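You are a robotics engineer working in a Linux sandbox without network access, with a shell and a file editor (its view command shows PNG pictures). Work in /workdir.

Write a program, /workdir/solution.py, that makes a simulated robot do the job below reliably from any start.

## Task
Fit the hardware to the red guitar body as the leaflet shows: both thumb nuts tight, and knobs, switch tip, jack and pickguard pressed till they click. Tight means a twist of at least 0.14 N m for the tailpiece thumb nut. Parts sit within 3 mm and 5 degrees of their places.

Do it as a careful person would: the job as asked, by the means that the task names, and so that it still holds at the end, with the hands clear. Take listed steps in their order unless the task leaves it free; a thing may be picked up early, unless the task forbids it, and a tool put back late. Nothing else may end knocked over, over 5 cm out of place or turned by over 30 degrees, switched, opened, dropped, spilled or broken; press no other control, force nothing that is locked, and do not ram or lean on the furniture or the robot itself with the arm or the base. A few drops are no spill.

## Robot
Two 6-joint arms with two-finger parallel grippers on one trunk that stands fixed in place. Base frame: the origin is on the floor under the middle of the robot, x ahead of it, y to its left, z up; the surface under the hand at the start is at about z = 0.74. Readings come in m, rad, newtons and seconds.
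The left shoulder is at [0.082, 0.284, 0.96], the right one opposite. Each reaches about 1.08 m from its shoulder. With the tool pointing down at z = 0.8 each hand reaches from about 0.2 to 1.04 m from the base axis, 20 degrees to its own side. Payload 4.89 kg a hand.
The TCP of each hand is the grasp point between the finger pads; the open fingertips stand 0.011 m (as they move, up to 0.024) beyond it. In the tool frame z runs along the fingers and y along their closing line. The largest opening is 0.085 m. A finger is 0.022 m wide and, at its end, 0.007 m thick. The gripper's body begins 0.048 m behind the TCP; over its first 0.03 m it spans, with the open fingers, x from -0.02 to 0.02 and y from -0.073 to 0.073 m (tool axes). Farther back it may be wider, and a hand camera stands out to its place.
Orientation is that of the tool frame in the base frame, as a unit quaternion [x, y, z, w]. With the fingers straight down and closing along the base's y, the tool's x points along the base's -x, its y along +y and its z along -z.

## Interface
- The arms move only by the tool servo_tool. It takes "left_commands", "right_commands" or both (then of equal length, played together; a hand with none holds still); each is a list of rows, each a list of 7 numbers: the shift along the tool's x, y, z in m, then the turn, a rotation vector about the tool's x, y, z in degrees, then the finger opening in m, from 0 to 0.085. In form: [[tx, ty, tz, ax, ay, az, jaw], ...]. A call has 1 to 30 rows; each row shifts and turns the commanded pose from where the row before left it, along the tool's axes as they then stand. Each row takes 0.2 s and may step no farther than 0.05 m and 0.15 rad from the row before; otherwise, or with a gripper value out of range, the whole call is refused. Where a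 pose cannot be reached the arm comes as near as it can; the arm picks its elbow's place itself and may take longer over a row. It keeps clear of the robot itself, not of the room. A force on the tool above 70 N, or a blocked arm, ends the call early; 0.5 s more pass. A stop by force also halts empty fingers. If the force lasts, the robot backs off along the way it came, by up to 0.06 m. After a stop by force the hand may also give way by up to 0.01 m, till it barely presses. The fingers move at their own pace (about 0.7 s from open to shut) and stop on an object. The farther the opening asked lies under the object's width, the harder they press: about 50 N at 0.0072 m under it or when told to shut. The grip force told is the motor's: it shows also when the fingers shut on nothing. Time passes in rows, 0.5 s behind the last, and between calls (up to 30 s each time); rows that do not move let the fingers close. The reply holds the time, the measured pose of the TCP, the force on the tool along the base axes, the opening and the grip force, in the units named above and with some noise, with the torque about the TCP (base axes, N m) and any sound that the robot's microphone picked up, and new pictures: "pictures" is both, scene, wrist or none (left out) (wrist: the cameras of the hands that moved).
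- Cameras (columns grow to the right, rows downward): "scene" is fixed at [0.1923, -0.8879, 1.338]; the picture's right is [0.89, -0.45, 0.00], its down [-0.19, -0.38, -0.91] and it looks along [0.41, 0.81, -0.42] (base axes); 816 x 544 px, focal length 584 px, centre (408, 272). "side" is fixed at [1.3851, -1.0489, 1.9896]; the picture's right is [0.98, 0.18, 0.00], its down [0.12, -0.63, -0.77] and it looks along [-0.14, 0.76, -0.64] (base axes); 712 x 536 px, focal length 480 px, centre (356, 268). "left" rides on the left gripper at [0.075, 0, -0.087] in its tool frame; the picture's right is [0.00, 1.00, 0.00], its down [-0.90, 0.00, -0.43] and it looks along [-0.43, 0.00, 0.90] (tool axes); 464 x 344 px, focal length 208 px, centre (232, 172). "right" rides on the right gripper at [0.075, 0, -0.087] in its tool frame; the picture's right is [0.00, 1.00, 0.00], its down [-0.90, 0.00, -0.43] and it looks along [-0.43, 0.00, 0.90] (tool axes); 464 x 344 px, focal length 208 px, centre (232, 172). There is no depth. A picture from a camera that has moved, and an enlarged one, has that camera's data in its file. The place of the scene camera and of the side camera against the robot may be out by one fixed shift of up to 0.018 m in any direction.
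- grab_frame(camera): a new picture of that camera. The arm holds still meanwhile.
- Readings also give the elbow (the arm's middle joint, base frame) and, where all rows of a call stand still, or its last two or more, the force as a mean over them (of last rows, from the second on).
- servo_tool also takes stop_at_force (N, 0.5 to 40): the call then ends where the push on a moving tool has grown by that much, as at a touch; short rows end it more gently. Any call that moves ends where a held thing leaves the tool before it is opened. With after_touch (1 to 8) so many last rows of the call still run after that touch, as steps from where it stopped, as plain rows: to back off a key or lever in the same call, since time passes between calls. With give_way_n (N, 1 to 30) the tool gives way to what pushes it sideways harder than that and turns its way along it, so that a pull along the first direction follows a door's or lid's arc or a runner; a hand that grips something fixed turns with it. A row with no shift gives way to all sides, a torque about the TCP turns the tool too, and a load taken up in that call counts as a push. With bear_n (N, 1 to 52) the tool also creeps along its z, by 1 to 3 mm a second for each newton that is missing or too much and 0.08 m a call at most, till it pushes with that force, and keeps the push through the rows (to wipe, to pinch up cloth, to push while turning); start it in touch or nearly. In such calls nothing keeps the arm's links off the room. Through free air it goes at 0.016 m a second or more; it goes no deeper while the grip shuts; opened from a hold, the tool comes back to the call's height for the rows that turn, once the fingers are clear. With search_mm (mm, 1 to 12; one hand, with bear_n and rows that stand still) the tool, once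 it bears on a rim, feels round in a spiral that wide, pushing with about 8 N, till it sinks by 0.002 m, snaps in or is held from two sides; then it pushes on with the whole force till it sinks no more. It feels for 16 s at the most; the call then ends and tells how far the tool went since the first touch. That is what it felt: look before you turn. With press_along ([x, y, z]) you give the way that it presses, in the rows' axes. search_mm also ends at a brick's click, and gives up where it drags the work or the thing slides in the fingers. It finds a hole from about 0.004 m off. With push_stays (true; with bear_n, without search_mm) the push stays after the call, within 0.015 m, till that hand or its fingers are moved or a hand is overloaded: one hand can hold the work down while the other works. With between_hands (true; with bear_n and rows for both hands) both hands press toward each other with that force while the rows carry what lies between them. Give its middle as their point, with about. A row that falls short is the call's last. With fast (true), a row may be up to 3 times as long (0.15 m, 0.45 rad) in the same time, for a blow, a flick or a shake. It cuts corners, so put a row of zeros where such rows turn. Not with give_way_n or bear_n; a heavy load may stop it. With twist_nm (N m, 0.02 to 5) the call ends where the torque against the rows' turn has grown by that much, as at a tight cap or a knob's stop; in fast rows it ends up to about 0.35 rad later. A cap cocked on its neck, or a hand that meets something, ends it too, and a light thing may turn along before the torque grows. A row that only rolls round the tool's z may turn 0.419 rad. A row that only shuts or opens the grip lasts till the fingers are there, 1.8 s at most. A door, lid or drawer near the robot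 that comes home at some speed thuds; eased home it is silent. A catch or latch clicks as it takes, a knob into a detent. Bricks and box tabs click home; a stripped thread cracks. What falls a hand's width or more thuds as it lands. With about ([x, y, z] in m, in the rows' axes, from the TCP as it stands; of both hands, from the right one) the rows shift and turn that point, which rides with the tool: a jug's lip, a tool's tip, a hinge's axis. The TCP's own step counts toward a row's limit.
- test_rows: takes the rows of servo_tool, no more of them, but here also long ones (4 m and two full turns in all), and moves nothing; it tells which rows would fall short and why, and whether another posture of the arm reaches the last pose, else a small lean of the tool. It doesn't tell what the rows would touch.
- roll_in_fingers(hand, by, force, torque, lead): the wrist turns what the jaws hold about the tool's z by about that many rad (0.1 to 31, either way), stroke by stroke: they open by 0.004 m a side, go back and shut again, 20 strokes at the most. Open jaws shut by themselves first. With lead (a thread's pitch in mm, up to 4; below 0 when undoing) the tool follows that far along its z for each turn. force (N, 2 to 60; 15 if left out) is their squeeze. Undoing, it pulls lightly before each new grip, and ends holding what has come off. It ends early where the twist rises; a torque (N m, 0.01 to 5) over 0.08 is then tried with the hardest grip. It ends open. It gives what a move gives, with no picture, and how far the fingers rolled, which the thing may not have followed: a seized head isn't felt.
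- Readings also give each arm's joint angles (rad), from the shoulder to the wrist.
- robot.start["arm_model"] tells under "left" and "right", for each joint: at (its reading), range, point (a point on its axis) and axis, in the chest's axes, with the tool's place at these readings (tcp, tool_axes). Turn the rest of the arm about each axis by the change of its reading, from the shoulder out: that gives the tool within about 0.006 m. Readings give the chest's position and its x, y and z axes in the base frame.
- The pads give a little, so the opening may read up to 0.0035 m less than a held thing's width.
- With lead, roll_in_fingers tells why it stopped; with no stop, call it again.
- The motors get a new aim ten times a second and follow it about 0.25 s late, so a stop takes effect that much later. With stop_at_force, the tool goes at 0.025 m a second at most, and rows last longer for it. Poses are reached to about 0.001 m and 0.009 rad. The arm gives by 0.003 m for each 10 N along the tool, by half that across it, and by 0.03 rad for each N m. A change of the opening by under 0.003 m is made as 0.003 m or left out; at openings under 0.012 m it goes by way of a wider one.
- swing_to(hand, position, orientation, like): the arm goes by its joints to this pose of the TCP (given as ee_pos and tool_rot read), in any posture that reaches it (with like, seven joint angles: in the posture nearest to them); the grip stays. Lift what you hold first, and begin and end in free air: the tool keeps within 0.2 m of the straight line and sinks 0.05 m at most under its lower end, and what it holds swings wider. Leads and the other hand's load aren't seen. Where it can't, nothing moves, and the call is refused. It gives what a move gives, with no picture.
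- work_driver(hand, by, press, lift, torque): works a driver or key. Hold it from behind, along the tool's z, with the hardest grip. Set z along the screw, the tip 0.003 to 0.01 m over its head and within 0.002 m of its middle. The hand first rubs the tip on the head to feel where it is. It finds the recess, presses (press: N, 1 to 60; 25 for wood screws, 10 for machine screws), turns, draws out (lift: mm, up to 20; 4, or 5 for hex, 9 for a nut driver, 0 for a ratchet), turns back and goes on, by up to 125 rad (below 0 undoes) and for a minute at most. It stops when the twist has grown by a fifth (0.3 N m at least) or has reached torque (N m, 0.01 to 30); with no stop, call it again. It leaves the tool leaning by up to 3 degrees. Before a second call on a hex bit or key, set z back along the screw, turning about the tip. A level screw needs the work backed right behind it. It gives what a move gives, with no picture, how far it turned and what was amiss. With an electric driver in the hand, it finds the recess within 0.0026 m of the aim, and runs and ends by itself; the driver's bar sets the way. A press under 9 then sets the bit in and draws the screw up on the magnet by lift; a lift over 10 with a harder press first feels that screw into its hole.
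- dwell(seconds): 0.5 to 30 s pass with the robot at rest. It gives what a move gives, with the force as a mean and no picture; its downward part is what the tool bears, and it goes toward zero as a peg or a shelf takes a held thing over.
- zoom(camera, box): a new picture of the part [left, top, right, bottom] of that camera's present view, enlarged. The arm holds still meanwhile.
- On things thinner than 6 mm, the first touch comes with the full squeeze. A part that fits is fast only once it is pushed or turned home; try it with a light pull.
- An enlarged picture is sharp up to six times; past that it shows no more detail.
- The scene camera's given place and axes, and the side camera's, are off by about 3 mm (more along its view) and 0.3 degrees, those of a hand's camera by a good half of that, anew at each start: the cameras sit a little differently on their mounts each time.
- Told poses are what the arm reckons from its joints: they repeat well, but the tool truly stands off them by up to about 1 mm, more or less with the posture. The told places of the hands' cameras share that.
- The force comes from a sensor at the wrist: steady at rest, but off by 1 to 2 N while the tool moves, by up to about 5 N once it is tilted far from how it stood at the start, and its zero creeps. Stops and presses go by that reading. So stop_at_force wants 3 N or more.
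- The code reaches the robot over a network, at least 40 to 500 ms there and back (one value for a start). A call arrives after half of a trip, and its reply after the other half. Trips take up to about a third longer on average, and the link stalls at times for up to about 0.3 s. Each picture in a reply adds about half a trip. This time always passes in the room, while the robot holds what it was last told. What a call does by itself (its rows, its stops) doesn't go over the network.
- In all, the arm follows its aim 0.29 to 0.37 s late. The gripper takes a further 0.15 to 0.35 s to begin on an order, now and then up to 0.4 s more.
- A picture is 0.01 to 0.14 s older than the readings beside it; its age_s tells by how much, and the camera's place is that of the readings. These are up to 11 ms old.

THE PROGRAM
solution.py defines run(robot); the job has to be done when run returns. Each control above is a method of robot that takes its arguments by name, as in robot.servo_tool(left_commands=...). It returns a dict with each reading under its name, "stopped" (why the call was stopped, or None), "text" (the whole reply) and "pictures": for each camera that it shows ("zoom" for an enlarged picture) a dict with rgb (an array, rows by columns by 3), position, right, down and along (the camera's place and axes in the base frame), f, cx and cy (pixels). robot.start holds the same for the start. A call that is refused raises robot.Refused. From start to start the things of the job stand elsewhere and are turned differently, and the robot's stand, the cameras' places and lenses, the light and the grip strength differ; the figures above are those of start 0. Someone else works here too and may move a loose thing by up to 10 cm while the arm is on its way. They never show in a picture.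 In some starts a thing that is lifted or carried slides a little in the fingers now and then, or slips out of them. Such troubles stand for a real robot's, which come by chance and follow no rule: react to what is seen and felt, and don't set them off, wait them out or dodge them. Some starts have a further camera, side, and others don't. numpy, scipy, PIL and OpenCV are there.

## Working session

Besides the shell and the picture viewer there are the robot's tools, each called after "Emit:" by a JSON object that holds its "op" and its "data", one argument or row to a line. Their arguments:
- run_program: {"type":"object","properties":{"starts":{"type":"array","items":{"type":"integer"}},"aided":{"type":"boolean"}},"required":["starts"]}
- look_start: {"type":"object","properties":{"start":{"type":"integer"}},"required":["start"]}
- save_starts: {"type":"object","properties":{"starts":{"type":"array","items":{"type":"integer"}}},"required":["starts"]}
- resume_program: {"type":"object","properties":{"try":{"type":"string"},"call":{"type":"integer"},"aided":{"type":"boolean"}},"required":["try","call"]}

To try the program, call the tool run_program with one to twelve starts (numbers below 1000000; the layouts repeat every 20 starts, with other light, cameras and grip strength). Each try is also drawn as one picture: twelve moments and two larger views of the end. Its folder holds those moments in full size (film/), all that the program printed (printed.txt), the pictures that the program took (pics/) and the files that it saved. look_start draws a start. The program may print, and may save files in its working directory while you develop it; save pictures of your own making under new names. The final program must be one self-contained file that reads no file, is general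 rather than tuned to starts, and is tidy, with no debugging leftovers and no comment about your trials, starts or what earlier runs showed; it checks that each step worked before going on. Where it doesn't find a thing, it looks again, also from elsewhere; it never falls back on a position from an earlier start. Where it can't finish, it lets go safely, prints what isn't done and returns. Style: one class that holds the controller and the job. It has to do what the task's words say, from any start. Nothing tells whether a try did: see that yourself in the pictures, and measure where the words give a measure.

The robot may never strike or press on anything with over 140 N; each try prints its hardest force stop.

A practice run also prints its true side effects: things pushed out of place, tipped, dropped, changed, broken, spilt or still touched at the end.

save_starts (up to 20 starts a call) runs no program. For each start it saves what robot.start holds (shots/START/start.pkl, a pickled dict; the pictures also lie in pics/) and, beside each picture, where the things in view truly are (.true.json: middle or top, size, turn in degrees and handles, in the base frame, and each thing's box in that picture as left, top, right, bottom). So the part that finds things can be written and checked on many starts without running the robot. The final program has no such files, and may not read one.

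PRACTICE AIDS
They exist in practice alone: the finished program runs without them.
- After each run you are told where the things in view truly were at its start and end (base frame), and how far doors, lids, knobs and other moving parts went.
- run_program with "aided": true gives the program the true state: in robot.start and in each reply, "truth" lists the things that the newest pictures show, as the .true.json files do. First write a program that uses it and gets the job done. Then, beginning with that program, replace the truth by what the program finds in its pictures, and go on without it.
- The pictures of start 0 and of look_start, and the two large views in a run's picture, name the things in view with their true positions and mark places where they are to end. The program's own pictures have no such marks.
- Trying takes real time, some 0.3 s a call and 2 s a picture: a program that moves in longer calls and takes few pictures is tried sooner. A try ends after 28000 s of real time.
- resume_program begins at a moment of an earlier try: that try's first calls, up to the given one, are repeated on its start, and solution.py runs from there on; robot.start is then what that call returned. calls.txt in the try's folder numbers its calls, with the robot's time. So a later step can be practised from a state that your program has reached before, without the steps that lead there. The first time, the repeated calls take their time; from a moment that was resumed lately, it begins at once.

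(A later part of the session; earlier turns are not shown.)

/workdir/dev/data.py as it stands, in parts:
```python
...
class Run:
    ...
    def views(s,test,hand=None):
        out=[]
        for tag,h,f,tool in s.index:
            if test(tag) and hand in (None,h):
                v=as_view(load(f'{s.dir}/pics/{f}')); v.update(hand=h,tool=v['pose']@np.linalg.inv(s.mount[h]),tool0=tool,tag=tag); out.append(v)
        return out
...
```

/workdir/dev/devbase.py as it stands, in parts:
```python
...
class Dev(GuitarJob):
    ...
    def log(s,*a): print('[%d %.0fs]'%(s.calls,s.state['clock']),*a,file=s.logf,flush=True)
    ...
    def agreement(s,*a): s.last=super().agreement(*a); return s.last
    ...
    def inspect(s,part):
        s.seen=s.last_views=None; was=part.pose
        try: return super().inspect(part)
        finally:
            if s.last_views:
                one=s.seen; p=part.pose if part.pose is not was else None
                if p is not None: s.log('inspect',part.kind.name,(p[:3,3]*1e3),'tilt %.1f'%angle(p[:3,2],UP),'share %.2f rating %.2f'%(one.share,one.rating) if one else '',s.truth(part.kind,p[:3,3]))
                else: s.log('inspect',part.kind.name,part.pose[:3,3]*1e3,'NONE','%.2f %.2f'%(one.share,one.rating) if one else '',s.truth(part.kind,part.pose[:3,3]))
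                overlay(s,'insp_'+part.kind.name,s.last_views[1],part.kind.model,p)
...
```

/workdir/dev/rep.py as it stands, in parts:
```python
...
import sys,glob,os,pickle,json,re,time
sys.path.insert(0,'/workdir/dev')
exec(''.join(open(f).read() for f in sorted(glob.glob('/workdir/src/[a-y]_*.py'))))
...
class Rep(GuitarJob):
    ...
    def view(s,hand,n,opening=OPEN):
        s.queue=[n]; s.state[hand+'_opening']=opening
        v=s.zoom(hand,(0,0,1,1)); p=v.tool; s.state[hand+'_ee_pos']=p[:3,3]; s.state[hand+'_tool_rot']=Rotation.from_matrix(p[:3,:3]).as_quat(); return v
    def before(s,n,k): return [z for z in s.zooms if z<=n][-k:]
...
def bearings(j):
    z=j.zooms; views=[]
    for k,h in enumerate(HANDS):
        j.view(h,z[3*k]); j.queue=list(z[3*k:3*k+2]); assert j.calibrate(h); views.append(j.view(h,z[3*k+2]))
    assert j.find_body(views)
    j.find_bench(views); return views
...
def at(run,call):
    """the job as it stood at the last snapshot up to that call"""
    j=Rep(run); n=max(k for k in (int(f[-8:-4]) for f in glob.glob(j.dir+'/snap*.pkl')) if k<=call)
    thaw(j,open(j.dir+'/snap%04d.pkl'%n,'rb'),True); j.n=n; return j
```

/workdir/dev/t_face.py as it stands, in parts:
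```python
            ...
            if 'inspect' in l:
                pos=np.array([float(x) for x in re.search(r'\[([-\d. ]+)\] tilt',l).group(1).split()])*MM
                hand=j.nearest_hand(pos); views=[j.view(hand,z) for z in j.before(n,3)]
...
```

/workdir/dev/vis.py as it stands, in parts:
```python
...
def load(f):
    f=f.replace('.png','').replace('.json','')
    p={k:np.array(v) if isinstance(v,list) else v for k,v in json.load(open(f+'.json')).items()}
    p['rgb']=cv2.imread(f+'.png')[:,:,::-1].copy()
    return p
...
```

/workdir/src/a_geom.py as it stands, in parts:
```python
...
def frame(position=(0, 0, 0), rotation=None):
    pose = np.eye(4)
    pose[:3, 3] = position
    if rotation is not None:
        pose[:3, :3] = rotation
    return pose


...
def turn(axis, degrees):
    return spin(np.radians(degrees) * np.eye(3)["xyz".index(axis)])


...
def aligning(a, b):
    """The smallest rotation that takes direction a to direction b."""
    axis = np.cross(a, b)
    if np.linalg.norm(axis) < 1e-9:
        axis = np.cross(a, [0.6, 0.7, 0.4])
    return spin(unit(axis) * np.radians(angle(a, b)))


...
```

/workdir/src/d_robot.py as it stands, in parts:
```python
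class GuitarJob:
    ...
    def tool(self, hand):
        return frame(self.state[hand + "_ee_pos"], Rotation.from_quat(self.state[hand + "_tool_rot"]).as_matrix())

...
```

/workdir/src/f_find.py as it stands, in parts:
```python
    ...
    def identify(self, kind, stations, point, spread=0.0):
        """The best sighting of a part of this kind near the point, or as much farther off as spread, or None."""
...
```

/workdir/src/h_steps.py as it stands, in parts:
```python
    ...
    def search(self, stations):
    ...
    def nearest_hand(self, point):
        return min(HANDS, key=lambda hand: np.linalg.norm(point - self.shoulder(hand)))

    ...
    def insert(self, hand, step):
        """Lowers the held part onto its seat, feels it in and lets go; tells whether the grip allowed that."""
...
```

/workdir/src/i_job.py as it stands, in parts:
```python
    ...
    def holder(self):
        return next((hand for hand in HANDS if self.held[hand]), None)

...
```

View /workdir/view/a.png

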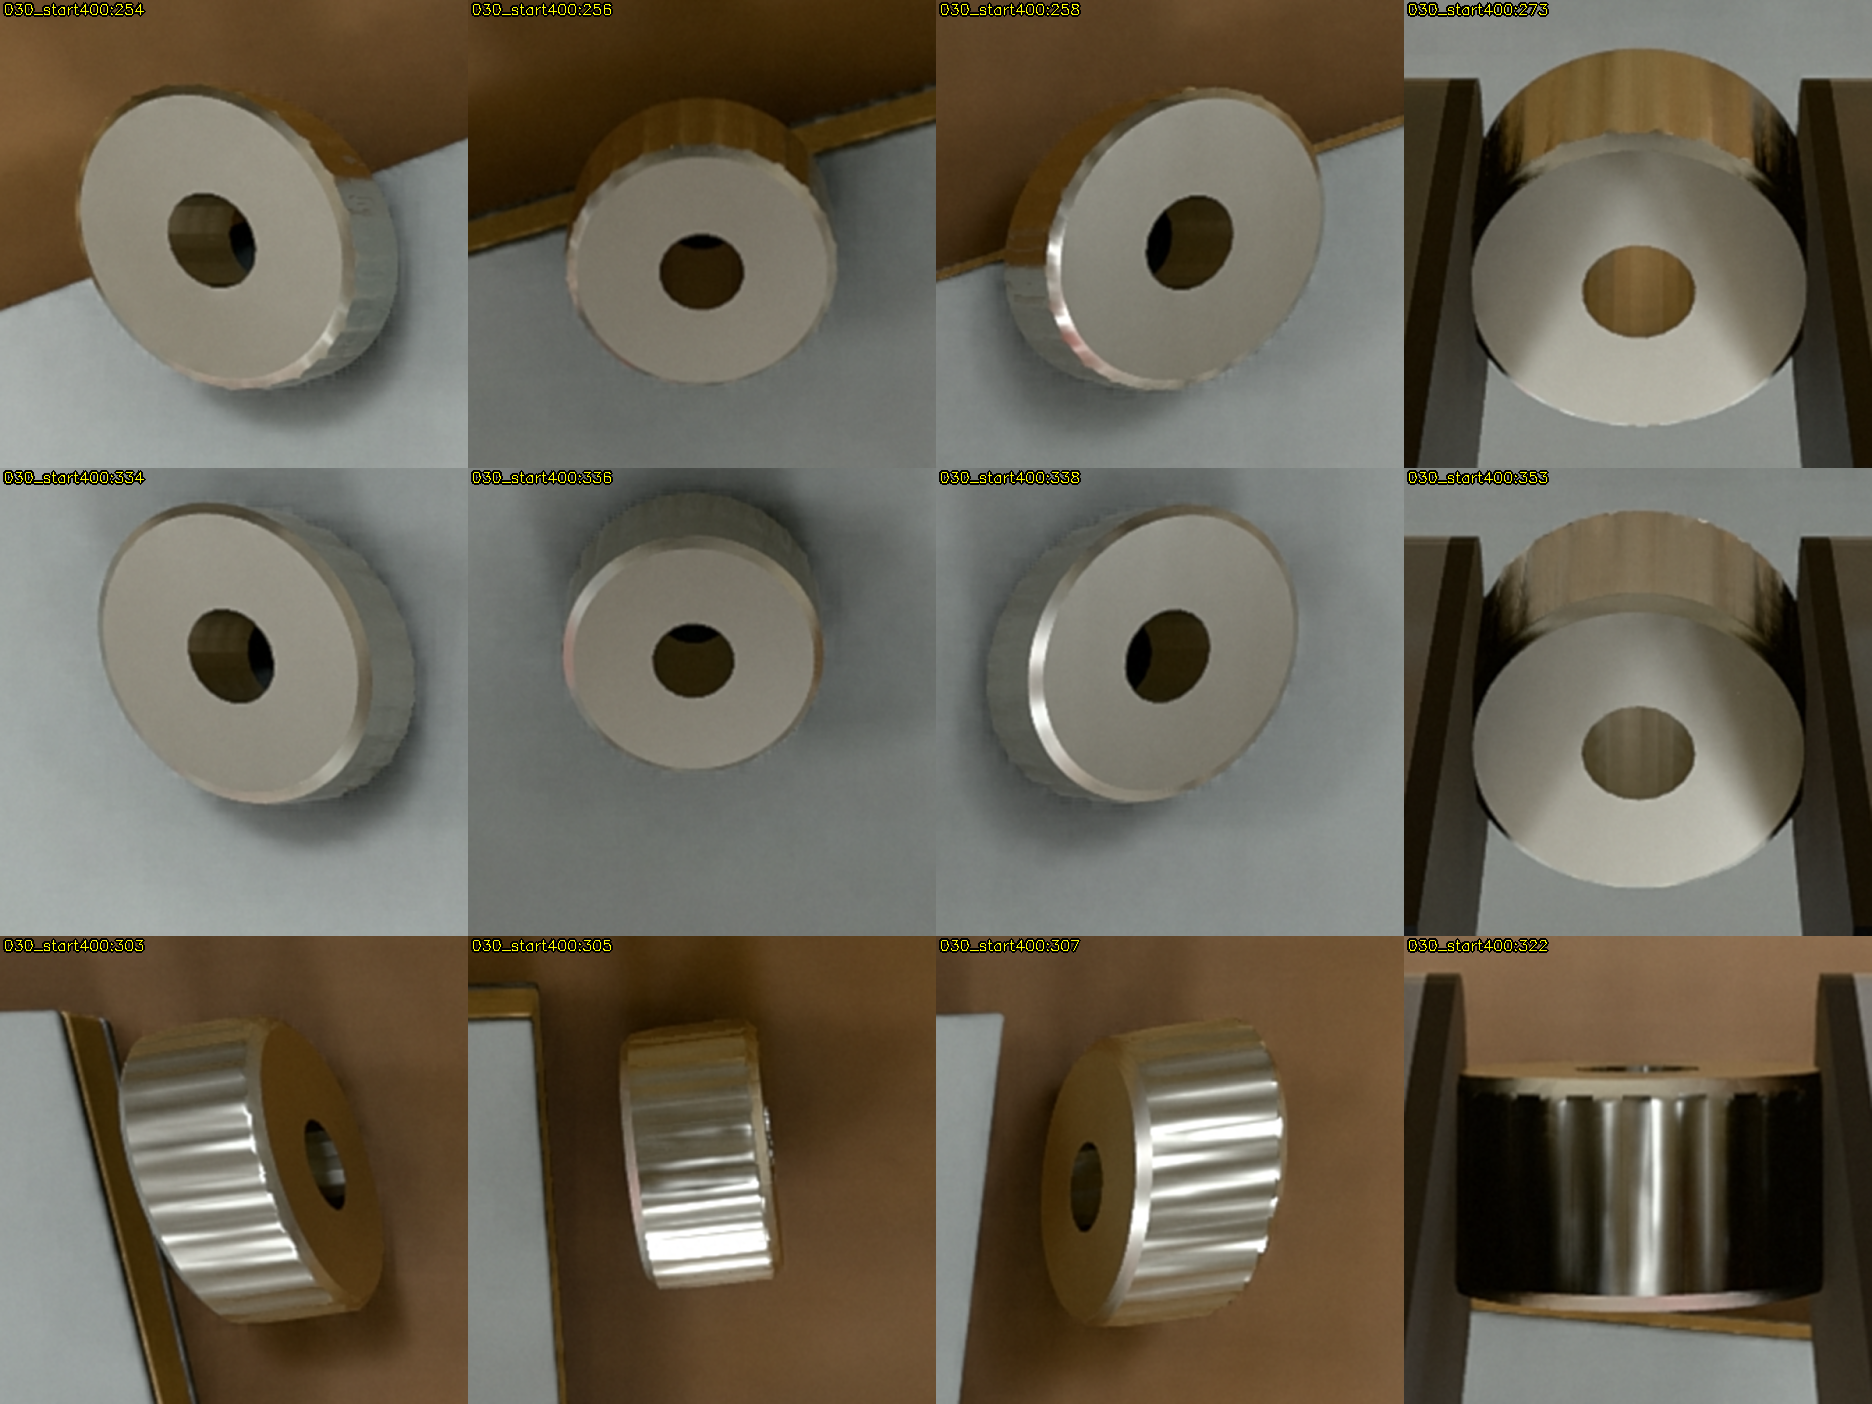

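```bash
cd /workdir && grep -E "inspect thumb nut" runs/0[012]*/log.txt | grep -vE "tilt 0$" | sed 's/runs\///; s/log.txt://' | cut -c1-170; grep -E "inspect thumb nut" runs/0[012]*/log.txt | wc -l; for k in 300 302 303 305 308 311 320; do python3 - <<EOF
import json,glob
for f in glob.glob('/workdir/shots/$k/pics/*side.true.json')+glob.glob('/workdir/shots/$k/pics/*scene.true.json')[:1]:
    d=json.load(open(f)); d=d if isinstance(d,list) else d['things']
    print($k,[(t['centre'],t.get('yaw'),t.get('tilt')) for t in d if 'nut' in t['name']]); break
EOF
done
```

```text
009_start7/[184 288s] inspect thumb nut left 0.66 [689.13 303.98 754.61] mm [-0.01 -0.27 21.51] deg tilt 0.3
009_start7/[193 298s] inspect thumb nut left 0.01 [690.64 304.6  753.74] mm [-2.14  0.24 21.42] deg tilt 2.1
011_start101/[305 698s] inspect thumb nut [545.5 127.5 750.2] tilt 147.1 share 0.73 rating 0.42 gap 0.3 | truth d [-1.5 -0.5  0.2] tilt 32
014_start140/[311 686s] inspect thumb nut [567.3 403.1 750. ] tilt 89.9 share 0.71 rating 0.29 | truth d [ 0.3  0.1 -0. ] tilt 90
014_start142/[302 613s] inspect thumb nut [542.6 162.3 750.7] tilt 89.9 share 0.67 rating 0.30 | truth d [0.6 0.3 0.7] tilt 90
014_start145/[263 366s] inspect thumb nut [714.1 239.3 754.6] NONE  | truth d [ 72.1 -38.7   4.6] tilt 90
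014_start145/[346 623s] inspect thumb nut [642.2 278.  749.3] tilt 89.0 share 0.71 rating 0.22 | truth d [ 0.2 -0.  -0.7] tilt 90
018_start163/[483 843s] inspect thumb nut [594.7 389.  749. ] tilt 90.2 share 0.70 rating 0.22 | truth d [-0.3  1.  -1. ] tilt 90
018_start171/[351 673s] inspect thumb nut [560.4 400.7 750.1] tilt 90.2 share 0.73 rating 0.30 | truth d [ 0.4 -0.3  0.1] tilt 90
023_start200/[316 603s] inspect thumb nut [567.3 403.3 750.4] tilt 90.1 share 0.72 rating 0.30 | truth d [0.3 0.3 0.4] tilt 90
023_start202/[441 731s] inspect thumb nut [542.5 162.2 749.4] tilt 90.1 share 0.72 rating 0.34 | truth d [ 0.5  0.2 -0.6] tilt 90
023_start205/[302 655s] inspect thumb nut [641.4 277.3 750.3] tilt 90.1 share 0.70 rating 0.22 | truth d [-0.6 -0.7  0.3] tilt 90
028_start221/[318 615s] inspect thumb nut [545.5 127.9 750. ] tilt 147.8 share 0.76 rating 0.45 | truth d [-1.5 -0.1 -0. ] tilt 32
028_start223/[411 778s] inspect thumb nut [595.5 388.7 750.5] tilt 90.1 share 0.70 rating 0.25 | truth d [0.5 0.7 0.5] tilt 90
028_start227/[536 884s] inspect thumb nut [645.4 118.  800.3] NONE  | truth d [-33.6 -92.   41.3] tilt 90
028_start227/[542 891s] inspect thumb nut [679.9 209.3 760. ] tilt 89.7 share 0.64 rating 0.22 | truth d [ 0.9 -0.7  1. ] tilt 90
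028_start227/[659 1094s] inspect thumb nut [508.8 -39.7 752.4] NONE  | truth d [-175.2 -115.7  -44.6] tilt 90
028_start227/[666 1107s] inspect thumb nut [644.9  53.6 799.5] NONE  | truth d [-39.1 -22.4   2.5] tilt 90
028_start227/[797 1248s] inspect thumb nut [684.6  75.3 797.7] tilt 90.2 share 0.68 rating 0.33 | truth d [ 0.6 -0.7  0.7] tilt 90
028_start231/[309 709s] inspect thumb nut [559.5 400.9 749.8] tilt 90.1 share 0.70 rating 0.30 | truth d [-0.5 -0.1 -0.2] tilt 90
114
300 [([0.557, 0.262, 0.754], -99.0, 0), ([0.567, 0.403, 0.75], -175.0, 90)]
302 [([0.542, 0.162, 0.75], 95.0, 90), ([0.643, 0.259, 0.754], -84.0, 0)]
303 [([0.64, 0.343, 0.754], -77.0, 0), ([0.595, 0.388, 0.75], 88.0, 90)]
305 [([0.714, 0.239, 0.754], 81.0, 0), ([0.642, 0.278, 0.75], 94.0, 90)]
308 [([0.547, 0.238, 0.75], -44.0, 32), ([0.582, 0.164, 0.754], 0.0, 0)]
311 [([0.56, 0.401, 0.75], -2.0, 90), ([0.725, 0.304, 0.754], -105.0, 0)]
320 [([0.557, 0.262, 0.754], -99.0, 0), ([0.567, 0.403, 0.75], -175.0, 90)]
```

```bash
cd /workdir && cat > dev/t_rim.py <<'EOF'
import sys; sys.path.insert(0,'/workdir/dev')
from rep import *
cases=[]
for run,n in [('014_start140',311),('014_start142',302),('014_start145',346),('018_start163',483),('018_start171',351),('023_start200',316),('023_start202',441),('023_start205',302),('028_start223',411),('028_start227',542),('028_start227',797),('028_start231',309)]:
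    try:
        j=at(run,n); kind=j.kinds['thumb nut']
        snaps=sorted(int(f[-8:-4]) for f in glob.glob(j.dir+'/snap*.pkl')); nxt=[k for k in snaps if k>n]
        l=[l for l in open(j.dir+'/log.txt') if l.startswith('[%d '%n) and 'inspect' in l][0]
        pos=np.array([float(x) for x in re.search(r'\[([-\d. ]+)\] tilt',l).group(1).split()])*MM
        hand=j.nearest_hand(pos); views=[j.view(hand,z) for z in j.before(n,3)]
        a=at(run,nxt[0]); h=a.holder(); held=a.tool(h)@a.held[h].pose
        b=at(run,nxt[1]); noted=[s for s in b.sightings if s.kind.name=='thumb nut' and s.sure][-1].pose
        top=held[:3,2]*np.sign(noted[2,2])
        pose=j.fit(kind.model,frame(pos,aligning(UP,top*[1,1,0])),views)
        print(run,n,'share %.2f'%j.agreement(kind.model,pose,views)[0],'top',pose[:3,2].round(2),'noted %.2f'%noted[2,2])
        cases.append((run,pose,views))
    except Exception as e: print(run,n,'ERR',repr(e))
for run,n,pos,top in [('030_start400',307,(0.567,0.403,0.75),None)]:
    j=Rep(run); bearings(j); kind=j.kinds['thumb nut']; views=[j.view('left',z) for z in j.before(n,3)]
    pose=j.fit(kind.model,j.identify(kind,[[v] for v in views],np.array(pos)).pose,views)
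    if pose[:3,2]@views[1].pose[:3,0]<0: pose=pose@frame(rotation=turn('x',180))
    print(run,pose[:3,2]); cases.append((run,pose,views))
pickle.dump([(r,p,[dict(vars(v),blurred={},edges=None,blockers=[]) for v in vs]) for r,p,vs in cases],open('/tmp/rim.pkl','wb'))
EOF
OMP_NUM_THREADS=1 python3 dev/t_rim.py; python3 - <<'EOF'
import json,glob
for k in range(300,320):
    seen=None
    for f in glob.glob('/workdir/shots/%d/pics/*.true.json'%k):
        d=json.load(open(f)); d=d if isinstance(d,list) else d['things']
        for t in d:
            if 'guard' in t['name']: seen=t
            if 'board' in t['name']: b=t
    print(k%20,seen['centre'],seen['yaw'],seen['tilt'],'board',b['centre'])
EOF
grep -E "inspect pickguard|missed the pickguard|PUSH|plan NONE" -A1 runs/02[38]*/log.txt runs/018*/log.txt | grep -E "pickguard|plan|PUSH" | sed 's/runs\///; s/log.txt[:-]//' | cut -c1-190
```

```text
014_start140 311 share 0.71 top [-0.1  1.   0. ] noted 0.87
014_start142 302 share 0.66 top [-1.  -0.1  0. ] noted 0.87
014_start145 346 share 0.71 top [-1.  -0.1  0. ] noted 0.87
018_start163 483 share 0.70 top [-1.  0. -0.] noted 0.87
018_start171 351 share 0.73 top [0. 1. 0.] noted -0.87
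023_start200 316 share 0.72 top [-0.1  1.   0. ] noted -0.86
023_start202 441 share 0.72 top [-1.  -0.1  0. ] noted -0.87
023_start205 302 share 0.70 top [-1.  -0.1 -0. ] noted 0.86
028_start223 411 share 0.60 top [-1.  0.  0.] noted 0.87
028_start227 542 share 0.64 top [-0.8  0.6 -0. ] noted -0.87
028_start227 797 share 0.68 top [-0.9 -0.5 -0. ] noted 0.87
028_start231 309 share 0.69 top [0. 1. 0.] noted -0.87
030_start400 [-0.1  1.   0. ]
0 [0.659, -0.422, 0.753] -55.0 22 board [0.715, -0.01, 0.752]
1 [0.62, -0.416, 0.753] 48.0 19 board [0.715, -0.01, 0.752]
2 [0.573, -0.35, 0.757] -45.0 32 board [0.715, -0.01, 0.752]
3 [0.608, -0.357, 0.753] -59.0 34 board [0.765, -0.01, 0.752]
4 [0.553, -0.405, 0.749] -46.0 12 board [0.715, -0.01, 0.752]
5 [0.686, -0.34, 0.759] -165.0 3 board [0.815, -0.01, 0.752]
6 [0.566, -0.143, 0.757] -83.0 31 board [0.715, -0.06, 0.752]
7 [0.613, -0.271, 0.758] -90.0 2 board [0.715, -0.01, 0.752]
8 [0.566, -0.242, 0.753] 163.0 22 board [0.715, -0.01, 0.752]
9 [0.672, -0.335, 0.753] -84.0 9 board [0.715, -0.01, 0.752]
10 [0.573, -0.287, 0.757] -101.0 31 board [0.715, -0.01, 0.752]
11 [0.557, -0.253, 0.754] -80.0 12 board [0.715, -0.01, 0.752]
12 [0.59, -0.378, 0.757] -54.0 31 board [0.715, -0.01, 0.752]
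13 [0.6, -0.32, 0.758] -85.0 2 board [0.715, -0.06, 0.752]
14 [0.588, -0.274, 0.757] 91.0 31 board [0.715, -0.06, 0.752]
15 [0.665, -0.391, 0.757] 97.0 31 board [0.715, -0.06, 0.752]
16 [0.613, -0.245, 0.758] 78.0 49 board [0.715, -0.06, 0.752]
17 [0.706, -0.35, 0.758] 161.0 7 board [0.765, -0.06, 0.752]
18 [0.611, -0.295, 0.757] -27.0 31 board [0.715, -0.01, 0.752]
19 [0.62, -0.201, 0.753] 158.0 21 board [0.715, -0.01, 0.752]
023_start200/[765 1482s] inspect pickguard [ 659.2 -421.   753.5] tilt 21.4 share 0.81 rating 0.59 | truth d [-0.8  1.   0.5] tilt 22
023_start200/[765 1482s] plan seat right cost 6.0 lean 20 grip lean 15 width 43.7 spread 58.0 in hand [-17.6  -2.4  31.9] [  -0. -165.   -0.] t 0
023_start200/[780 1512s] TROUBLE the fingers missed the pickguard
023_start200/[787 1521s] inspect pickguard [ 653.3 -427.8  753.7] tilt 28.6 share 0.80 rating 0.54 | truth d [-0.7  1.2  0.7] tilt 28
023_start200/[787 1521s] plan seat right cost 4.8 lean 29 grip lean 0 width 43.7 spread 58.0 in hand [20.   2.4 22.4] [-180.   -0.   -0.] t 1
023_start202/[1066 1838s] inspect pickguard [ 573.4 -346.4  754.4] tilt 12.3 share 0.82 rating 0.54 | truth d [-0.6  0.6  1.4] tilt 12
023_start202/[1066 1838s] plan seat right cost 3.4 lean 12 grip lean 0 width 43.7 spread 58.0 in hand [-20.   -2.4  20.4] [  -0. -180.   -0.] t 0
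023_start205/[719 1556s] inspect pickguard [ 686.7 -339.5  759.8] tilt 2.2 share 0.82 rating 0.52 | truth d [0.7 0.5 0.8] tilt 2
023_start205/[719 1556s] plan seat right cost 5.2 lean 17 grip lean 15 width 43.7 spread 58.0 in hand [21.1  2.4 20.5] [178.5   0.  -23.5] t 5
023_start210/[698 1720s] inspect pickguard [ 573.1 -286.4  757.3] tilt 31.2 share 0.85 rating 0.65 | truth d [0.1 0.6 0.3] tilt 31
023_start210/[698 1720s] plan pass right cost 16.1 lean 35 grip lean 90 width 2.5 spread 59.0 in hand [-20.    6.8  33.1] [90.  0.  0.] t 17
023_start214/[746 1384s] inspect pickguard [ 589.2 -275.3  758.3] tilt 30.6 share 0.83 rating 0.59 | truth d [ 0.2 -1.3  1.3] tilt 31
023_start214/[746 1384s] plan pass right cost 17.6 lean 35 grip lean 90 width 2.5 spread 57.0 in hand [ 5.  -6.8 31.6] [   0.  -127.3 -127.3] t 20
023_start214/[791 1495s] TROUBLE the fingers missed the pickguard
023_start214/[824 1557s] TROUBLE the fingers missed the pickguard
023_start214/[842 1586s] inspect pickguard [ 689.1 -265.   758.4] tilt 30.8 share 0.86 rating 0.61 | truth d [ 0.1 -1.   1.4] tilt 31
023_start214/[842 1586s] plan pass right cost 22.5 lean 35 grip lean 90 width 2.5 spread 59.0 in hand [20.  -6.7 33.1] [   0.  -127.3 -127.3] t 8
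023_start216/[755 1412s] inspect pickguard [ 609.7 -244.7  756.2] tilt 50.8 share 0.67 rating 0.43 | truth d [-0.3 -0.7  1.2] tilt 51
023_start216/[755 1412s] plan pass right cost 14.8 lean 31 grip lean 90 width 2.5 spread 33.0 in hand [20.  -6.7 33.1] [   0.  -127.3 -127.3] t 12
023_start218/[446 1096s] plan NONE
023_start218/[446 1096s] PUSH right lean 0 [ 872.5 -392.1  785.5] [ 6.9 39.4  0. ]
023_start218/[570 1418s] PUSH right lean 30 [ 961.2 -336.9  776.4] [-30.6  25.7   0. ]
028_start221/[782 1543s] inspect pickguard [ 619.1 -418.1  754.1] tilt 19.4 share 0.78 rating 0.47 | truth d [-0.9 -1.1  1.1] tilt 20
028_start221/[782 1543s] plan seat right cost 7.6 lean 19 grip lean 0 width 48.2 spread 62.0 in hand [25.  -0.2 26. ] [  -0. -180.   -0.] t 1
028_start223/[1017 1971s] inspect pickguard [ 606.  -356.1  753.1] tilt 34.8 share 0.75 rating 0.49 | truth d [-1.   0.9  0.1] tilt 35
028_start223/[1017 1971s] plan pass right cost 16.1 lean 33 grip lean 90 width 2.5 spread 59.0 in hand [20.   6.8 33.9] [  -0.   127.3 -127.3] t 18
028_start223/[1067 2066s] inspect pickguard [ 649.3 -348.   757.9] tilt 31.7 share 0.75 rating 0.48 | truth d [-0.7  1.   0.9] tilt 32
028_start223/[1067 2066s] plan seat right cost 12.7 lean 22 grip lean 10 width 41.6 spread 56.0 in hand [28.   2.2 24.6] [-170.   -0.   -0.] t 0
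028_start223/[1082 2101s] TROUBLE the fingers missed the pickguard
028_start223/[1095 2120s] inspect pickguard [ 630.8 -349.6  758.1] tilt 180.0 share 0.85 rating 0.47 | truth d [-0.2  0.4  1.1] tilt 180
028_start223/[1095 2120s] plan pass right cost 24.8 lean 0 grip lean 180 width 69.0 spread 77.0 in hand [ 0.   0.  11.8] [  0.   0. -90.] t 6
028_start223/[1164 2278s] inspect pickguard [ 665.1 -207.6  757.8] tilt 30.8 share 0.73 rating 0.49 | truth d [-0.9 -0.6  0.8] tilt 31
028_start223/[1164 2278s] plan pass right cost 22.4 lean 35 grip lean 90 width 2.5 spread 59.0 in hand [20.  -6.7 33.1] [   0.  -127.3 -127.3] t 12
028_start223/[1214 2371s] inspect pickguard [ 675.2 -211.7  774. ] tilt 90.3 share 0.72 rating 0.32 | truth d [-0.8  0.3  1. ] tilt 90
028_start223/[1214 2371s] plan pass right cost 20.7 lean 0 grip lean 90 width 2.5 spread 20.0 in hand [20.  -6.7 33.1] [   0.  -127.3 -127.3] t 10
028_start224/[744 1523s] inspect pickguard [ 551.8 -404.2  749.5] tilt 11.6 share 0.79 rating 0.54 | truth d [-0.2  0.8  0.5] tilt 12
028_start224/[744 1523s] plan seat right cost 11.5 lean 2 grip lean 10 width 43.5 spread 58.0 in hand [-20.   -3.6  23.1] [  -0.  -179.3  -15.7] t 0
028_start226/[766 1432s] inspect pickguard [ 567.6 -141.4  757.9] tilt 29.8 share 0.64 rating 0.39 | truth d [0.6 1.6 0.9] tilt 31
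028_start226/[766 1432s] plan pass right cost 16.4 lean 36 grip lean 90 width 2.5 spread 59.0 in hand [-20.    6.8  33.1] [90.  0.  0.] t 13
028_start227/[1221 2110s] inspect pickguard [ 613.4 -269.8  759.1] tilt 1.9 share 0.81 rating 0.56 | truth d [-0.6  1.2  1.1] tilt 2
028_start227/[1221 2110s] plan seat right cost 2.9 lean 2 grip lean 0 width 43.7 spread 58.0 in hand [20.   2.4 20.4] [-180.   -0.   -0.] t 1
028_start227/[1268 2189s] inspect pickguard [ 659.8 -216.3  757.6] tilt 31.0 share 0.77 rating 0.47 | truth d [ 0.8 -0.3  0.6] tilt 31
028_start227/[1268 2189s] plan pass right cost 19.5 lean 42 grip lean 90 width 2.5 spread 59.0 in hand [-14.1   6.8  40.7] [ 88.4  19.6 -19.6] t 1
028_start229/[798 1460s] inspect pickguard [ 672.5 -335.2  754. ] tilt 8.9 share 0.82 rating 0.54 | truth d [0.5 0.8 1. ] tilt 9
028_start229/[798 1460s] plan seat right cost 3.7 lean 9 grip lean 0 width 41.8 spread 56.0 in hand [28.   3.4 20.7] [-180.   -0.   -0.] t 1
028_start231/[744 1698s] inspect pickguard [ 556.1 -252.3  754.8] tilt 11.8 share 0.80 rating 0.54 | truth d [-0.9  0.7  0.8] tilt 12
028_start231/[744 1698s] plan seat right cost 5.3 lean 12 grip lean 0 width 43.7 spread 58.0 in hand [20.   2.4 25.9] [-180.   -0.   -0.] t 1
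028_start232/[884 1652s] inspect pickguard [ 589.  -377.1  757.7] tilt 30.9 share 0.77 rating 0.55 | truth d [-1.   0.9  0.7] tilt 31
028_start232/[884 1652s] plan pass right cost 16.1 lean 35 grip lean 90 width 2.5 spread 59.0 in hand [20.  -6.7 33.1] [   0.  -127.3 -127.3] t 13
018_start163/[166 227s] plan NONE
018_start163/[166 227s] PUSH left lean 30 [1067.4  286.   772.6] [-40.   0.   0.]
018_start163/[816 1520s] plan NONE
018_start163/[816 1520s] PUSH right lean 0 [ 954.9 -378.6  769.7] [-6.9 39.4  0. ]
018_start163/[828 1544s] plan NONE
018_start163/[828 1544s] PUSH right lean 0 [ 942.2 -352.9  769.7] [ 6.9 39.4  0. ]
018_start163/[840 1568s] plan NONE
018_start163/[840 1568s] PUSH right lean 0 [ 939.1 -328.1  770.1] [ 6.9 39.4  0. ]
018_start163/[852 1592s] plan NONE
018_start163/[858 1604s] plan NONE
018_start163/[864 1617s] plan NONE
018_start163/[870 1629s] plan NONE
018_start163/[876 1641s] plan NONE
018_start163/[882 1653s] plan NONE
018_start163/[888 1665s] plan NONE
018_start163/[894 1677s] plan NONE
018_start163/[900 1689s] plan NONE
018_start163/[906 1701s] plan NONE
018_start163/[912 1712s] plan NONE
018_start163/[918 1724s] plan NONE
018_start163/[924 1736s] plan NONE
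018_start163/[930 1748s] plan NONE
018_start163/[936 1760s] plan NONE
018_start163/[942 1772s] plan NONE
018_start163/[948 1783s] plan NONE
018_start163/[954 1795s] plan NONE
018_start163/[960 1806s] plan NONE
018_start163/[966 1818s] plan NONE
018_start163/[972 1830s] plan NONE
018_start163/[978 1842s] plan NONE
018_start163/[984 1854s] plan NONE
018_start163/[990 1866s] plan NONE
018_start163/[996 1878s] plan NONE
018_start163/[1002 1890s] plan NONE
018_start163/[1008 1902s] plan NONE
018_start163/[1014 1914s] plan NONE
018_start163/[1020 1926s] plan NONE
018_start163/[1026 1938s] plan NONE
018_start163/[1032 1951s] plan NONE
018_start163/[1038 1963s] plan NONE
018_start163/[1044 1976s] plan NONE
018_start163/[1050 1988s] plan NONE
018_start163/[1056 2001s] plan NONE
018_start163/[1062 2014s] plan NONE
018_start163/[1068 2026s] plan NONE
018_start163/[1074 2039s] plan NONE
018_start163/[1080 2052s] plan NONE
018_start163/[1086 2064s] plan NONE
018_start163/[1092 2077s] plan NONE
018_start163/[1098 2089s] plan NONE
018_start163/[1104 2102s] plan NONE
018_start163/[1110 2115s] plan NONE
018_start163/[1116 2128s] plan NONE
018_start163/[1122 2140s] plan NONE
018_start163/[1128 2154s] plan NONE
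018_start163/[1134 2166s] plan NONE
018_start163/[1140 2179s] plan NONE
018_start163/[1146 2193s] plan NONE
018_start163/[1152 2205s] plan NONE
018_start163/[1158 2218s] plan NONE
018_start163/[1164 2232s] plan NONE
018_start163/[1170 2244s] plan NONE
018_start163/[1176 2257s] plan NONE
018_start163/[1182 2270s] plan NONE
018_start163/[1188 2282s] plan NONE
018_start163/[1194 2294s] plan NONE
018_start163/[1200 2307s] plan NONE
018_start163/[1206 2319s] plan NONE
018_start163/[1212 2331s] plan NONE
018_start163/[1218 2343s] plan NONE
018_start163/[1224 2355s] plan NONE
018_start163/[1230 2368s] plan NONE
018_start163/[1236 2380s] plan NONE
018_start163/[1242 2393s] plan NONE
018_start163/[1248 2406s] plan NONE
018_start163/[1254 2419s] plan NONE
018_start163/[1260 2433s] plan NONE
018_start164/[614 1335s] plan NONE
018_start164/[620 1348s] plan NONE
018_start164/[626 1362s] plan NONE
018_start164/[632 1375s] plan NONE
018_start164/[638 1388s] plan NONE
018_start164/[644 1401s] plan NONE
018_start164/[650 1415s] plan NONE
018_start164/[656 1427s] plan NONE
018_start164/[662 1440s] plan NONE
018_start164/[668 1453s] plan NONE
018_start164/[674 1466s] plan NONE
018_start164/[680 1478s] plan NONE
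018_start164/[686 1491s] plan NONE
018_start164/[692 1504s] plan NONE
018_start164/[698 1517s] plan NONE
018_start164/[704 1529s] plan NONE
018_start164/[710 1542s] plan NONE
018_start164/[716 1554s] plan NONE
018_start164/[722 1567s] plan NONE
018_start164/[728 1580s] plan NONE
018_start164/[734 1592s] plan NONE
018_start164/[740 1605s] plan NONE
018_start164/[746 1618s] plan NONE
018_start164/[752 1630s] plan NONE
018_start164/[758 1643s] plan NONE
018_start164/[764 1656s] plan NONE
018_start164/[770 1669s] plan NONE
018_start164/[776 1682s] plan NONE
018_start164/[782 1695s] plan NONE
018_start164/[788 1709s] plan NONE
018_start164/[794 1722s] plan NONE
018_start164/[800 1735s] plan NONE
018_start164/[806 1748s] plan NONE
018_start164/[812 1761s] plan NONE
018_start164/[818 1774s] plan NONE
018_start164/[824 1788s] plan NONE
018_start164/[830 1801s] plan NONE
018_start164/[836 1814s] plan NONE
018_start164/[842 1827s] plan NONE
018_start164/[848 1839s] plan NONE
018_start164/[854 1852s] plan NONE
018_start164/[860 1865s] plan NONE
018_start164/[866 1878s] plan NONE
018_start164/[872 1891s] plan NONE
018_start164/[878 1904s] plan NONE
018_start164/[884 1916s] plan NONE
018_start164/[890 1929s] plan NONE
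018_start164/[896 1942s] plan NONE
018_start164/[902 1954s] plan NONE
018_start164/[908 1968s] plan NONE
018_start164/[914 1980s] plan NONE
018_start164/[920 1993s] plan NONE
018_start164/[926 2006s] plan NONE
018_start164/[932 2019s] plan NONE
018_start164/[938 2032s] plan NONE
018_start164/[944 2046s] plan NONE
018_start164/[950 2059s] plan NONE
018_start164/[956 2073s] plan NONE
018_start164/[962 2086s] plan NONE
018_start164/[968 2099s] plan NONE
018_start164/[974 2113s] plan NONE
018_start164/[980 2126s] plan NONE
018_start164/[986 2140s] plan NONE
018_start164/[992 2154s] plan NONE
018_start164/[998 2168s] plan NONE
018_start164/[1004 2181s] plan NONE
018_start164/[1010 2195s] plan NONE
018_start164/[1016 2209s] plan NONE
018_start164/[1022 2222s] plan NONE
018_start164/[1028 2236s] plan NONE
018_start164/[1034 2250s] plan NONE
018_start164/[1040 2264s] plan NONE
018_start166/[670 1514s] inspect pickguard [ 566.4 -141.9  758. ] tilt 31.3 share 0.66 rating 0.42 | truth d [-0.6  1.1  1. ] tilt 31
018_start166/[670 1514s] plan pass right cost 16.3 lean 35 grip lean 90 width 2.5 spread 59.0 in hand [-20.    6.8  33.1] [90.  0.  0.] t 13
018_start167/[651 1438s] inspect pickguard [ 613.4 -270.3  759.9] tilt 1.7 share 0.87 rating 0.59 | truth d [0.4 0.7 1.9] tilt 2
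018_start167/[651 1438s] plan seat right cost 2.9 lean 2 grip lean 0 width 43.7 spread 58.0 in hand [20.   2.4 20.4] [-180.   -0.   -0.] t 1
018_start171/[727 1430s] inspect pickguard [ 556.  -251.9  755.1] tilt 12.4 share 0.81 rating 0.57 | truth d [-1.   1.1  1.1] tilt 12
018_start171/[727 1430s] plan seat right cost 5.2 lean 13 grip lean 15 width 43.7 spread 58.0 in hand [21.1  2.4 21.5] [178.5   0.  -23.5] t 1
018_start172/[599 1217s] plan NONE
018_start172/[599 1217s] PUSH right lean 0 [ 865.1 -426.   769.8] [-40.   0.   0.]
018_start172/[611 1240s] plan NONE
018_start172/[611 1240s] PUSH right lean 0 [ 828.4 -425.3  770. ] [-40.   0.   0.]
018_start172/[623 1263s] plan NONE
018_start172/[623 1263s] PUSH right lean 0 [ 791.7 -424.8  769.8] [-40.   0.   0.]
018_start172/[635 1288s] plan NONE
018_start172/[635 1288s] PUSH right lean 0 [ 711.5 -424.3  769.6] [40.  0.  0.]
018_start172/[647 1314s] plan NONE
018_start172/[647 1314s] PUSH right lean 0 [ 792.  -424.9  769.9] [-40.   0.   0.]
018_start172/[659 1339s] plan NONE
018_start172/[659 1339s] PUSH right lean 0 [ 711.7 -424.7  769.4] [40.  0.  0.]
018_start172/[671 1365s] plan NONE
018_start172/[671 1365s] PUSH right lean 0 [ 792.4 -425.   769.7] [-40.   0.   0.]
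018_start172/[683 1390s] plan NONE
018_start172/[683 1390s] PUSH right lean 0 [ 711.6 -424.6  769.7] [40.  0.  0.]
018_start172/[695 1416s] plan NONE
018_start172/[695 1416s] PUSH right lean 0 [ 792.8 -424.8  769.8] [-40.   0.   0.]
018_start172/[707 1441s] plan NONE
018_start172/[707 1441s] PUSH right lean 0 [ 712.1 -424.4  769.7] [40.  0.  0.]
018_start172/[719 1467s] plan NONE
018_start172/[719 1467s] PUSH right lean 0 [ 792.7 -424.5  769.7] [-40.   0.   0.]
018_start172/[731 1491s] plan NONE
018_start172/[731 1491s] PUSH right lean 0 [ 711.8 -424.3  769.9] [40.  0.  0.]
018_start172/[743 1517s] plan NONE
018_start172/[743 1517s] PUSH right lean 0 [ 792.5 -424.4  769.9] [-40.   0.   0.]
018_start172/[755 1541s] plan NONE
018_start172/[755 1541s] PUSH right lean 0 [ 711.9 -424.3  770. ] [40.  0.  0.]
018_start172/[767 1567s] plan NONE
018_start172/[767 1567s] PUSH right lean 0 [ 792.6 -424.4  769.9] [-40.   0.   0.]
018_start172/[779 1592s] plan NONE
018_start172/[779 1592s] PUSH right lean 0 [ 712.  -424.4  769.7] [40.  0.  0.]
018_start172/[791 1618s] plan NONE
018_start172/[791 1618s] PUSH right lean 0 [ 793.4 -424.4  770. ] [-40.   0.   0.]
018_start172/[803 1643s] plan NONE
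018_start172/[803 1643s] PUSH right lean 0 [ 713.4 -424.1  769.4] [40.  0.  0.]
018_start172/[815 1670s] plan NONE
018_start172/[815 1670s] PUSH right lean 0 [ 794.1 -423.7  769.8] [-40.   0.   0.]
018_start172/[827 1694s] plan NONE
018_start172/[827 1694s] PUSH right lean 0 [ 713.  -423.8  769.8] [40.  0.  0.]
018_start172/[839 1720s] plan NONE
018_start172/[839 1720s] PUSH right lean 0 [ 793.3 -423.4  769.9] [-40.   0.   0.]
018_start172/[851 1744s] plan NONE
018_start172/[851 1744s] PUSH right lean 0 [ 713.2 -423.2  769.9] [40.  0.  0.]
018_start172/[863 1770s] plan NONE
018_start172/[863 1770s] PUSH right lean 0 [ 794.2 -423.2  769.8] [-40.   0.   0.]
018_start172/[875 1794s] plan NONE
018_start172/[875 1794s] PUSH right lean 0 [ 713.7 -422.7  769.4] [40.  0.  0.]
018_start172/[887 1820s] plan NONE
018_start172/[887 1820s] PUSH right lean 0 [ 794.7 -421.7  769.8] [-40.   0.   0.]
018_start172/[899 1845s] plan NONE
018_start172/[899 1845s] PUSH right lean 0 [ 758.4 -421.6  769.8] [-40.   0.   0.]
018_start172/[911 1871s] plan NONE
018_start172/[911 1871s] PUSH right lean 0 [ 675.8 -421.5  769.7] [40.  0.  0.]
018_start172/[923 1898s] plan NONE
018_start172/[923 1898s] PUSH right lean 0 [ 712.3 -421.5  769.7] [40.  0.  0.]
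018_start172/[935 1924s] plan NONE
018_start172/[935 1924s] PUSH right lean 0 [ 792.8 -421.4  769.9] [-40.   0.   0.]
018_start172/[947 1948s] plan NONE
018_start172/[947 1948s] PUSH right lean 0 [ 711.6 -421.2  769.7] [40.  0.  0.]
018_start172/[959 1974s] plan NONE
018_start172/[959 1974s] PUSH right lean 0 [ 792.4 -421.4  769.9] [-40.   0.   0.]
018_start172/[971 1999s] plan NONE
018_start172/[971 1999s] PUSH right lean 0 [ 712.6 -421.1  769.7] [40.  0.  0.]
018_start172/[983 2026s] plan NONE
018_start172/[983 2026s] PUSH right lean 0 [ 792.5 -421.3  770.2] [-40.   0.   0.]
018_start172/[995 2050s] plan NONE
018_start172/[995 2050s] PUSH right lean 0 [ 711.4 -421.1  769.5] [40.  0.  0.]
018_start172/[1007 2077s] plan NONE
018_start172/[1007 2077s] PUSH right lean 0 [ 792.4 -420.9  769.6] [-40.   0.   0.]
018_start172/[1019 2102s] plan NONE
018_start172/[1019 2102s] PUSH right lean 0 [ 711.9 -420.9  769.7] [40.  0.  0.]
018_start172/[1031 2129s] plan NONE
018_start172/[1031 2129s] PUSH right lean 0 [ 791.5 -421.2  769.9] [-40.   0.   0.]
018_start172/[1043 2153s] plan NONE
018_start172/[1043 2153s] PUSH right lean 0 [ 710.4 -421.2  769.7] [40.  0.  0.]
018_start172/[1055 2180s] plan NONE
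018_start172/[1055 2180s] PUSH right lean 0 [ 790.4 -421.5  770. ] [-40.   0.   0.]
018_start172/[1067 2205s] plan NONE
018_start172/[1067 2205s] PUSH right lean 0 [ 709.3 -421.4  770.3] [40.  0.  0.]
018_start172/[1079 2232s] plan NONE
018_start172/[1079 2232s] PUSH right lean 0 [ 790.4 -421.3  769.8] [-40.   0.   0.]
018_start172/[1091 2257s] plan NONE
018_start172/[1091 2257s] PUSH right lean 0 [ 709.6 -421.3  769.9] [40.  0.  0.]
018_start172/[1103 2283s] plan NONE
018_start172/[1103 2283s] PUSH right lean 0 [ 790.4 -421.   769.8] [-40.   0.   0.]
018_start172/[1115 2308s] plan NONE
018_start172/[1115 2308s] PUSH right lean 0 [ 709.3 -420.8  770.1] [40.  0.  0.]
018_start172/[1127 2335s] plan NONE
018_start172/[1127 2335s] PUSH right lean 0 [ 790.  -421.1  769.8] [-40.   0.   0.]
018_start172/[1139 2360s] plan NONE
018_start172/[1139 2360s] PUSH right lean 0 [ 709.9 -420.9  769.4] [40.  0.  0.]
018_start172/[1151 2387s] plan NONE
018_start172/[1151 2387s] PUSH right lean 0 [ 790.3 -421.   769.7] [-40.   0.   0.]
018_start172/[1163 2412s] plan NONE
018_start172/[1163 2412s] PUSH right lean 0 [ 710.  -420.7  769.6] [40.  0.  0.]
018_start172/[1175 2438s] plan NONE
018_start172/[1175 2438s] PUSH right lean 0 [ 791.  -420.   769.7] [-40.   0.   0.]
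018_start172/[1187 2462s] plan NONE
018_start172/[1187 2462s] PUSH right lean 0 [ 709.2 -419.8  769.8] [40.  0.  0.]
018_start172/[1199 2488s] plan NONE
018_start172/[1199 2488s] PUSH right lean 0 [ 789.4 -419.7  769.8] [-40.   0.   0.]
018_start172/[1211 2513s] plan NONE
018_start172/[1211 2513s] PUSH right lean 0 [ 708.4 -419.7  769.7] [40.  0.  0.]
018_start172/[1223 2540s] plan NONE
018_start172/[1223 2540s] PUSH right lean 0 [ 789.7 -419.7  769.8] [-40.   0.   0.]
018_start172/[1235 2565s] plan NONE
018_start172/[1241 2577s] plan NONE
018_start172/[1241 2577s] PUSH right lean 0 [ 707.4 -419.6  769.7] [40.  0.  0.]
018_start172/[1253 2604s] plan NONE
018_start172/[1253 2604s] PUSH right lean 0 [ 788.4 -419.5  769.7] [-40.   0.   0.]
018_start172/[1265 2629s] plan NONE
018_start172/[1271 2640s] plan NONE
018_start172/[1277 2652s] plan NONE
018_start172/[1283 2664s] plan NONE
018_start172/[1289 2676s] plan NONE
018_start172/[1295 2688s] plan NONE
018_start172/[1301 2699s] plan NONE
018_start172/[1307 2711s] plan NONE
018_start172/[1313 2723s] plan NONE
018_start172/[1319 2735s] plan NONE
018_start172/[1325 2747s] plan NONE
018_start172/[1331 2758s] plan NONE
018_start172/[1337 2771s] plan NONE
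018_start172/[1343 2782s] plan NONE
018_start172/[1349 2794s] plan NONE
018_start172/[1355 2806s] plan NONE
018_start177/[73 110s] plan NONE
018_start177/[73 110s] PUSH left lean 0 [955.5 327.7 780. ] [ -6.9 -39.4   0. ]
018_start177/[871 1775s] inspect pickguard [ 706.1 -350.4  758.5] tilt 5.9 share 0.80 rating 0.41 | truth d [ 0.1 -0.4  0.5] tilt 7
018_start177/[871 1775s] plan seat right cost 4.0 lean 6 grip lean 0 width 43.7 spread 58.0 in hand [20.   2.4 23.9] [-180.   -0.   -0.] t 3
```

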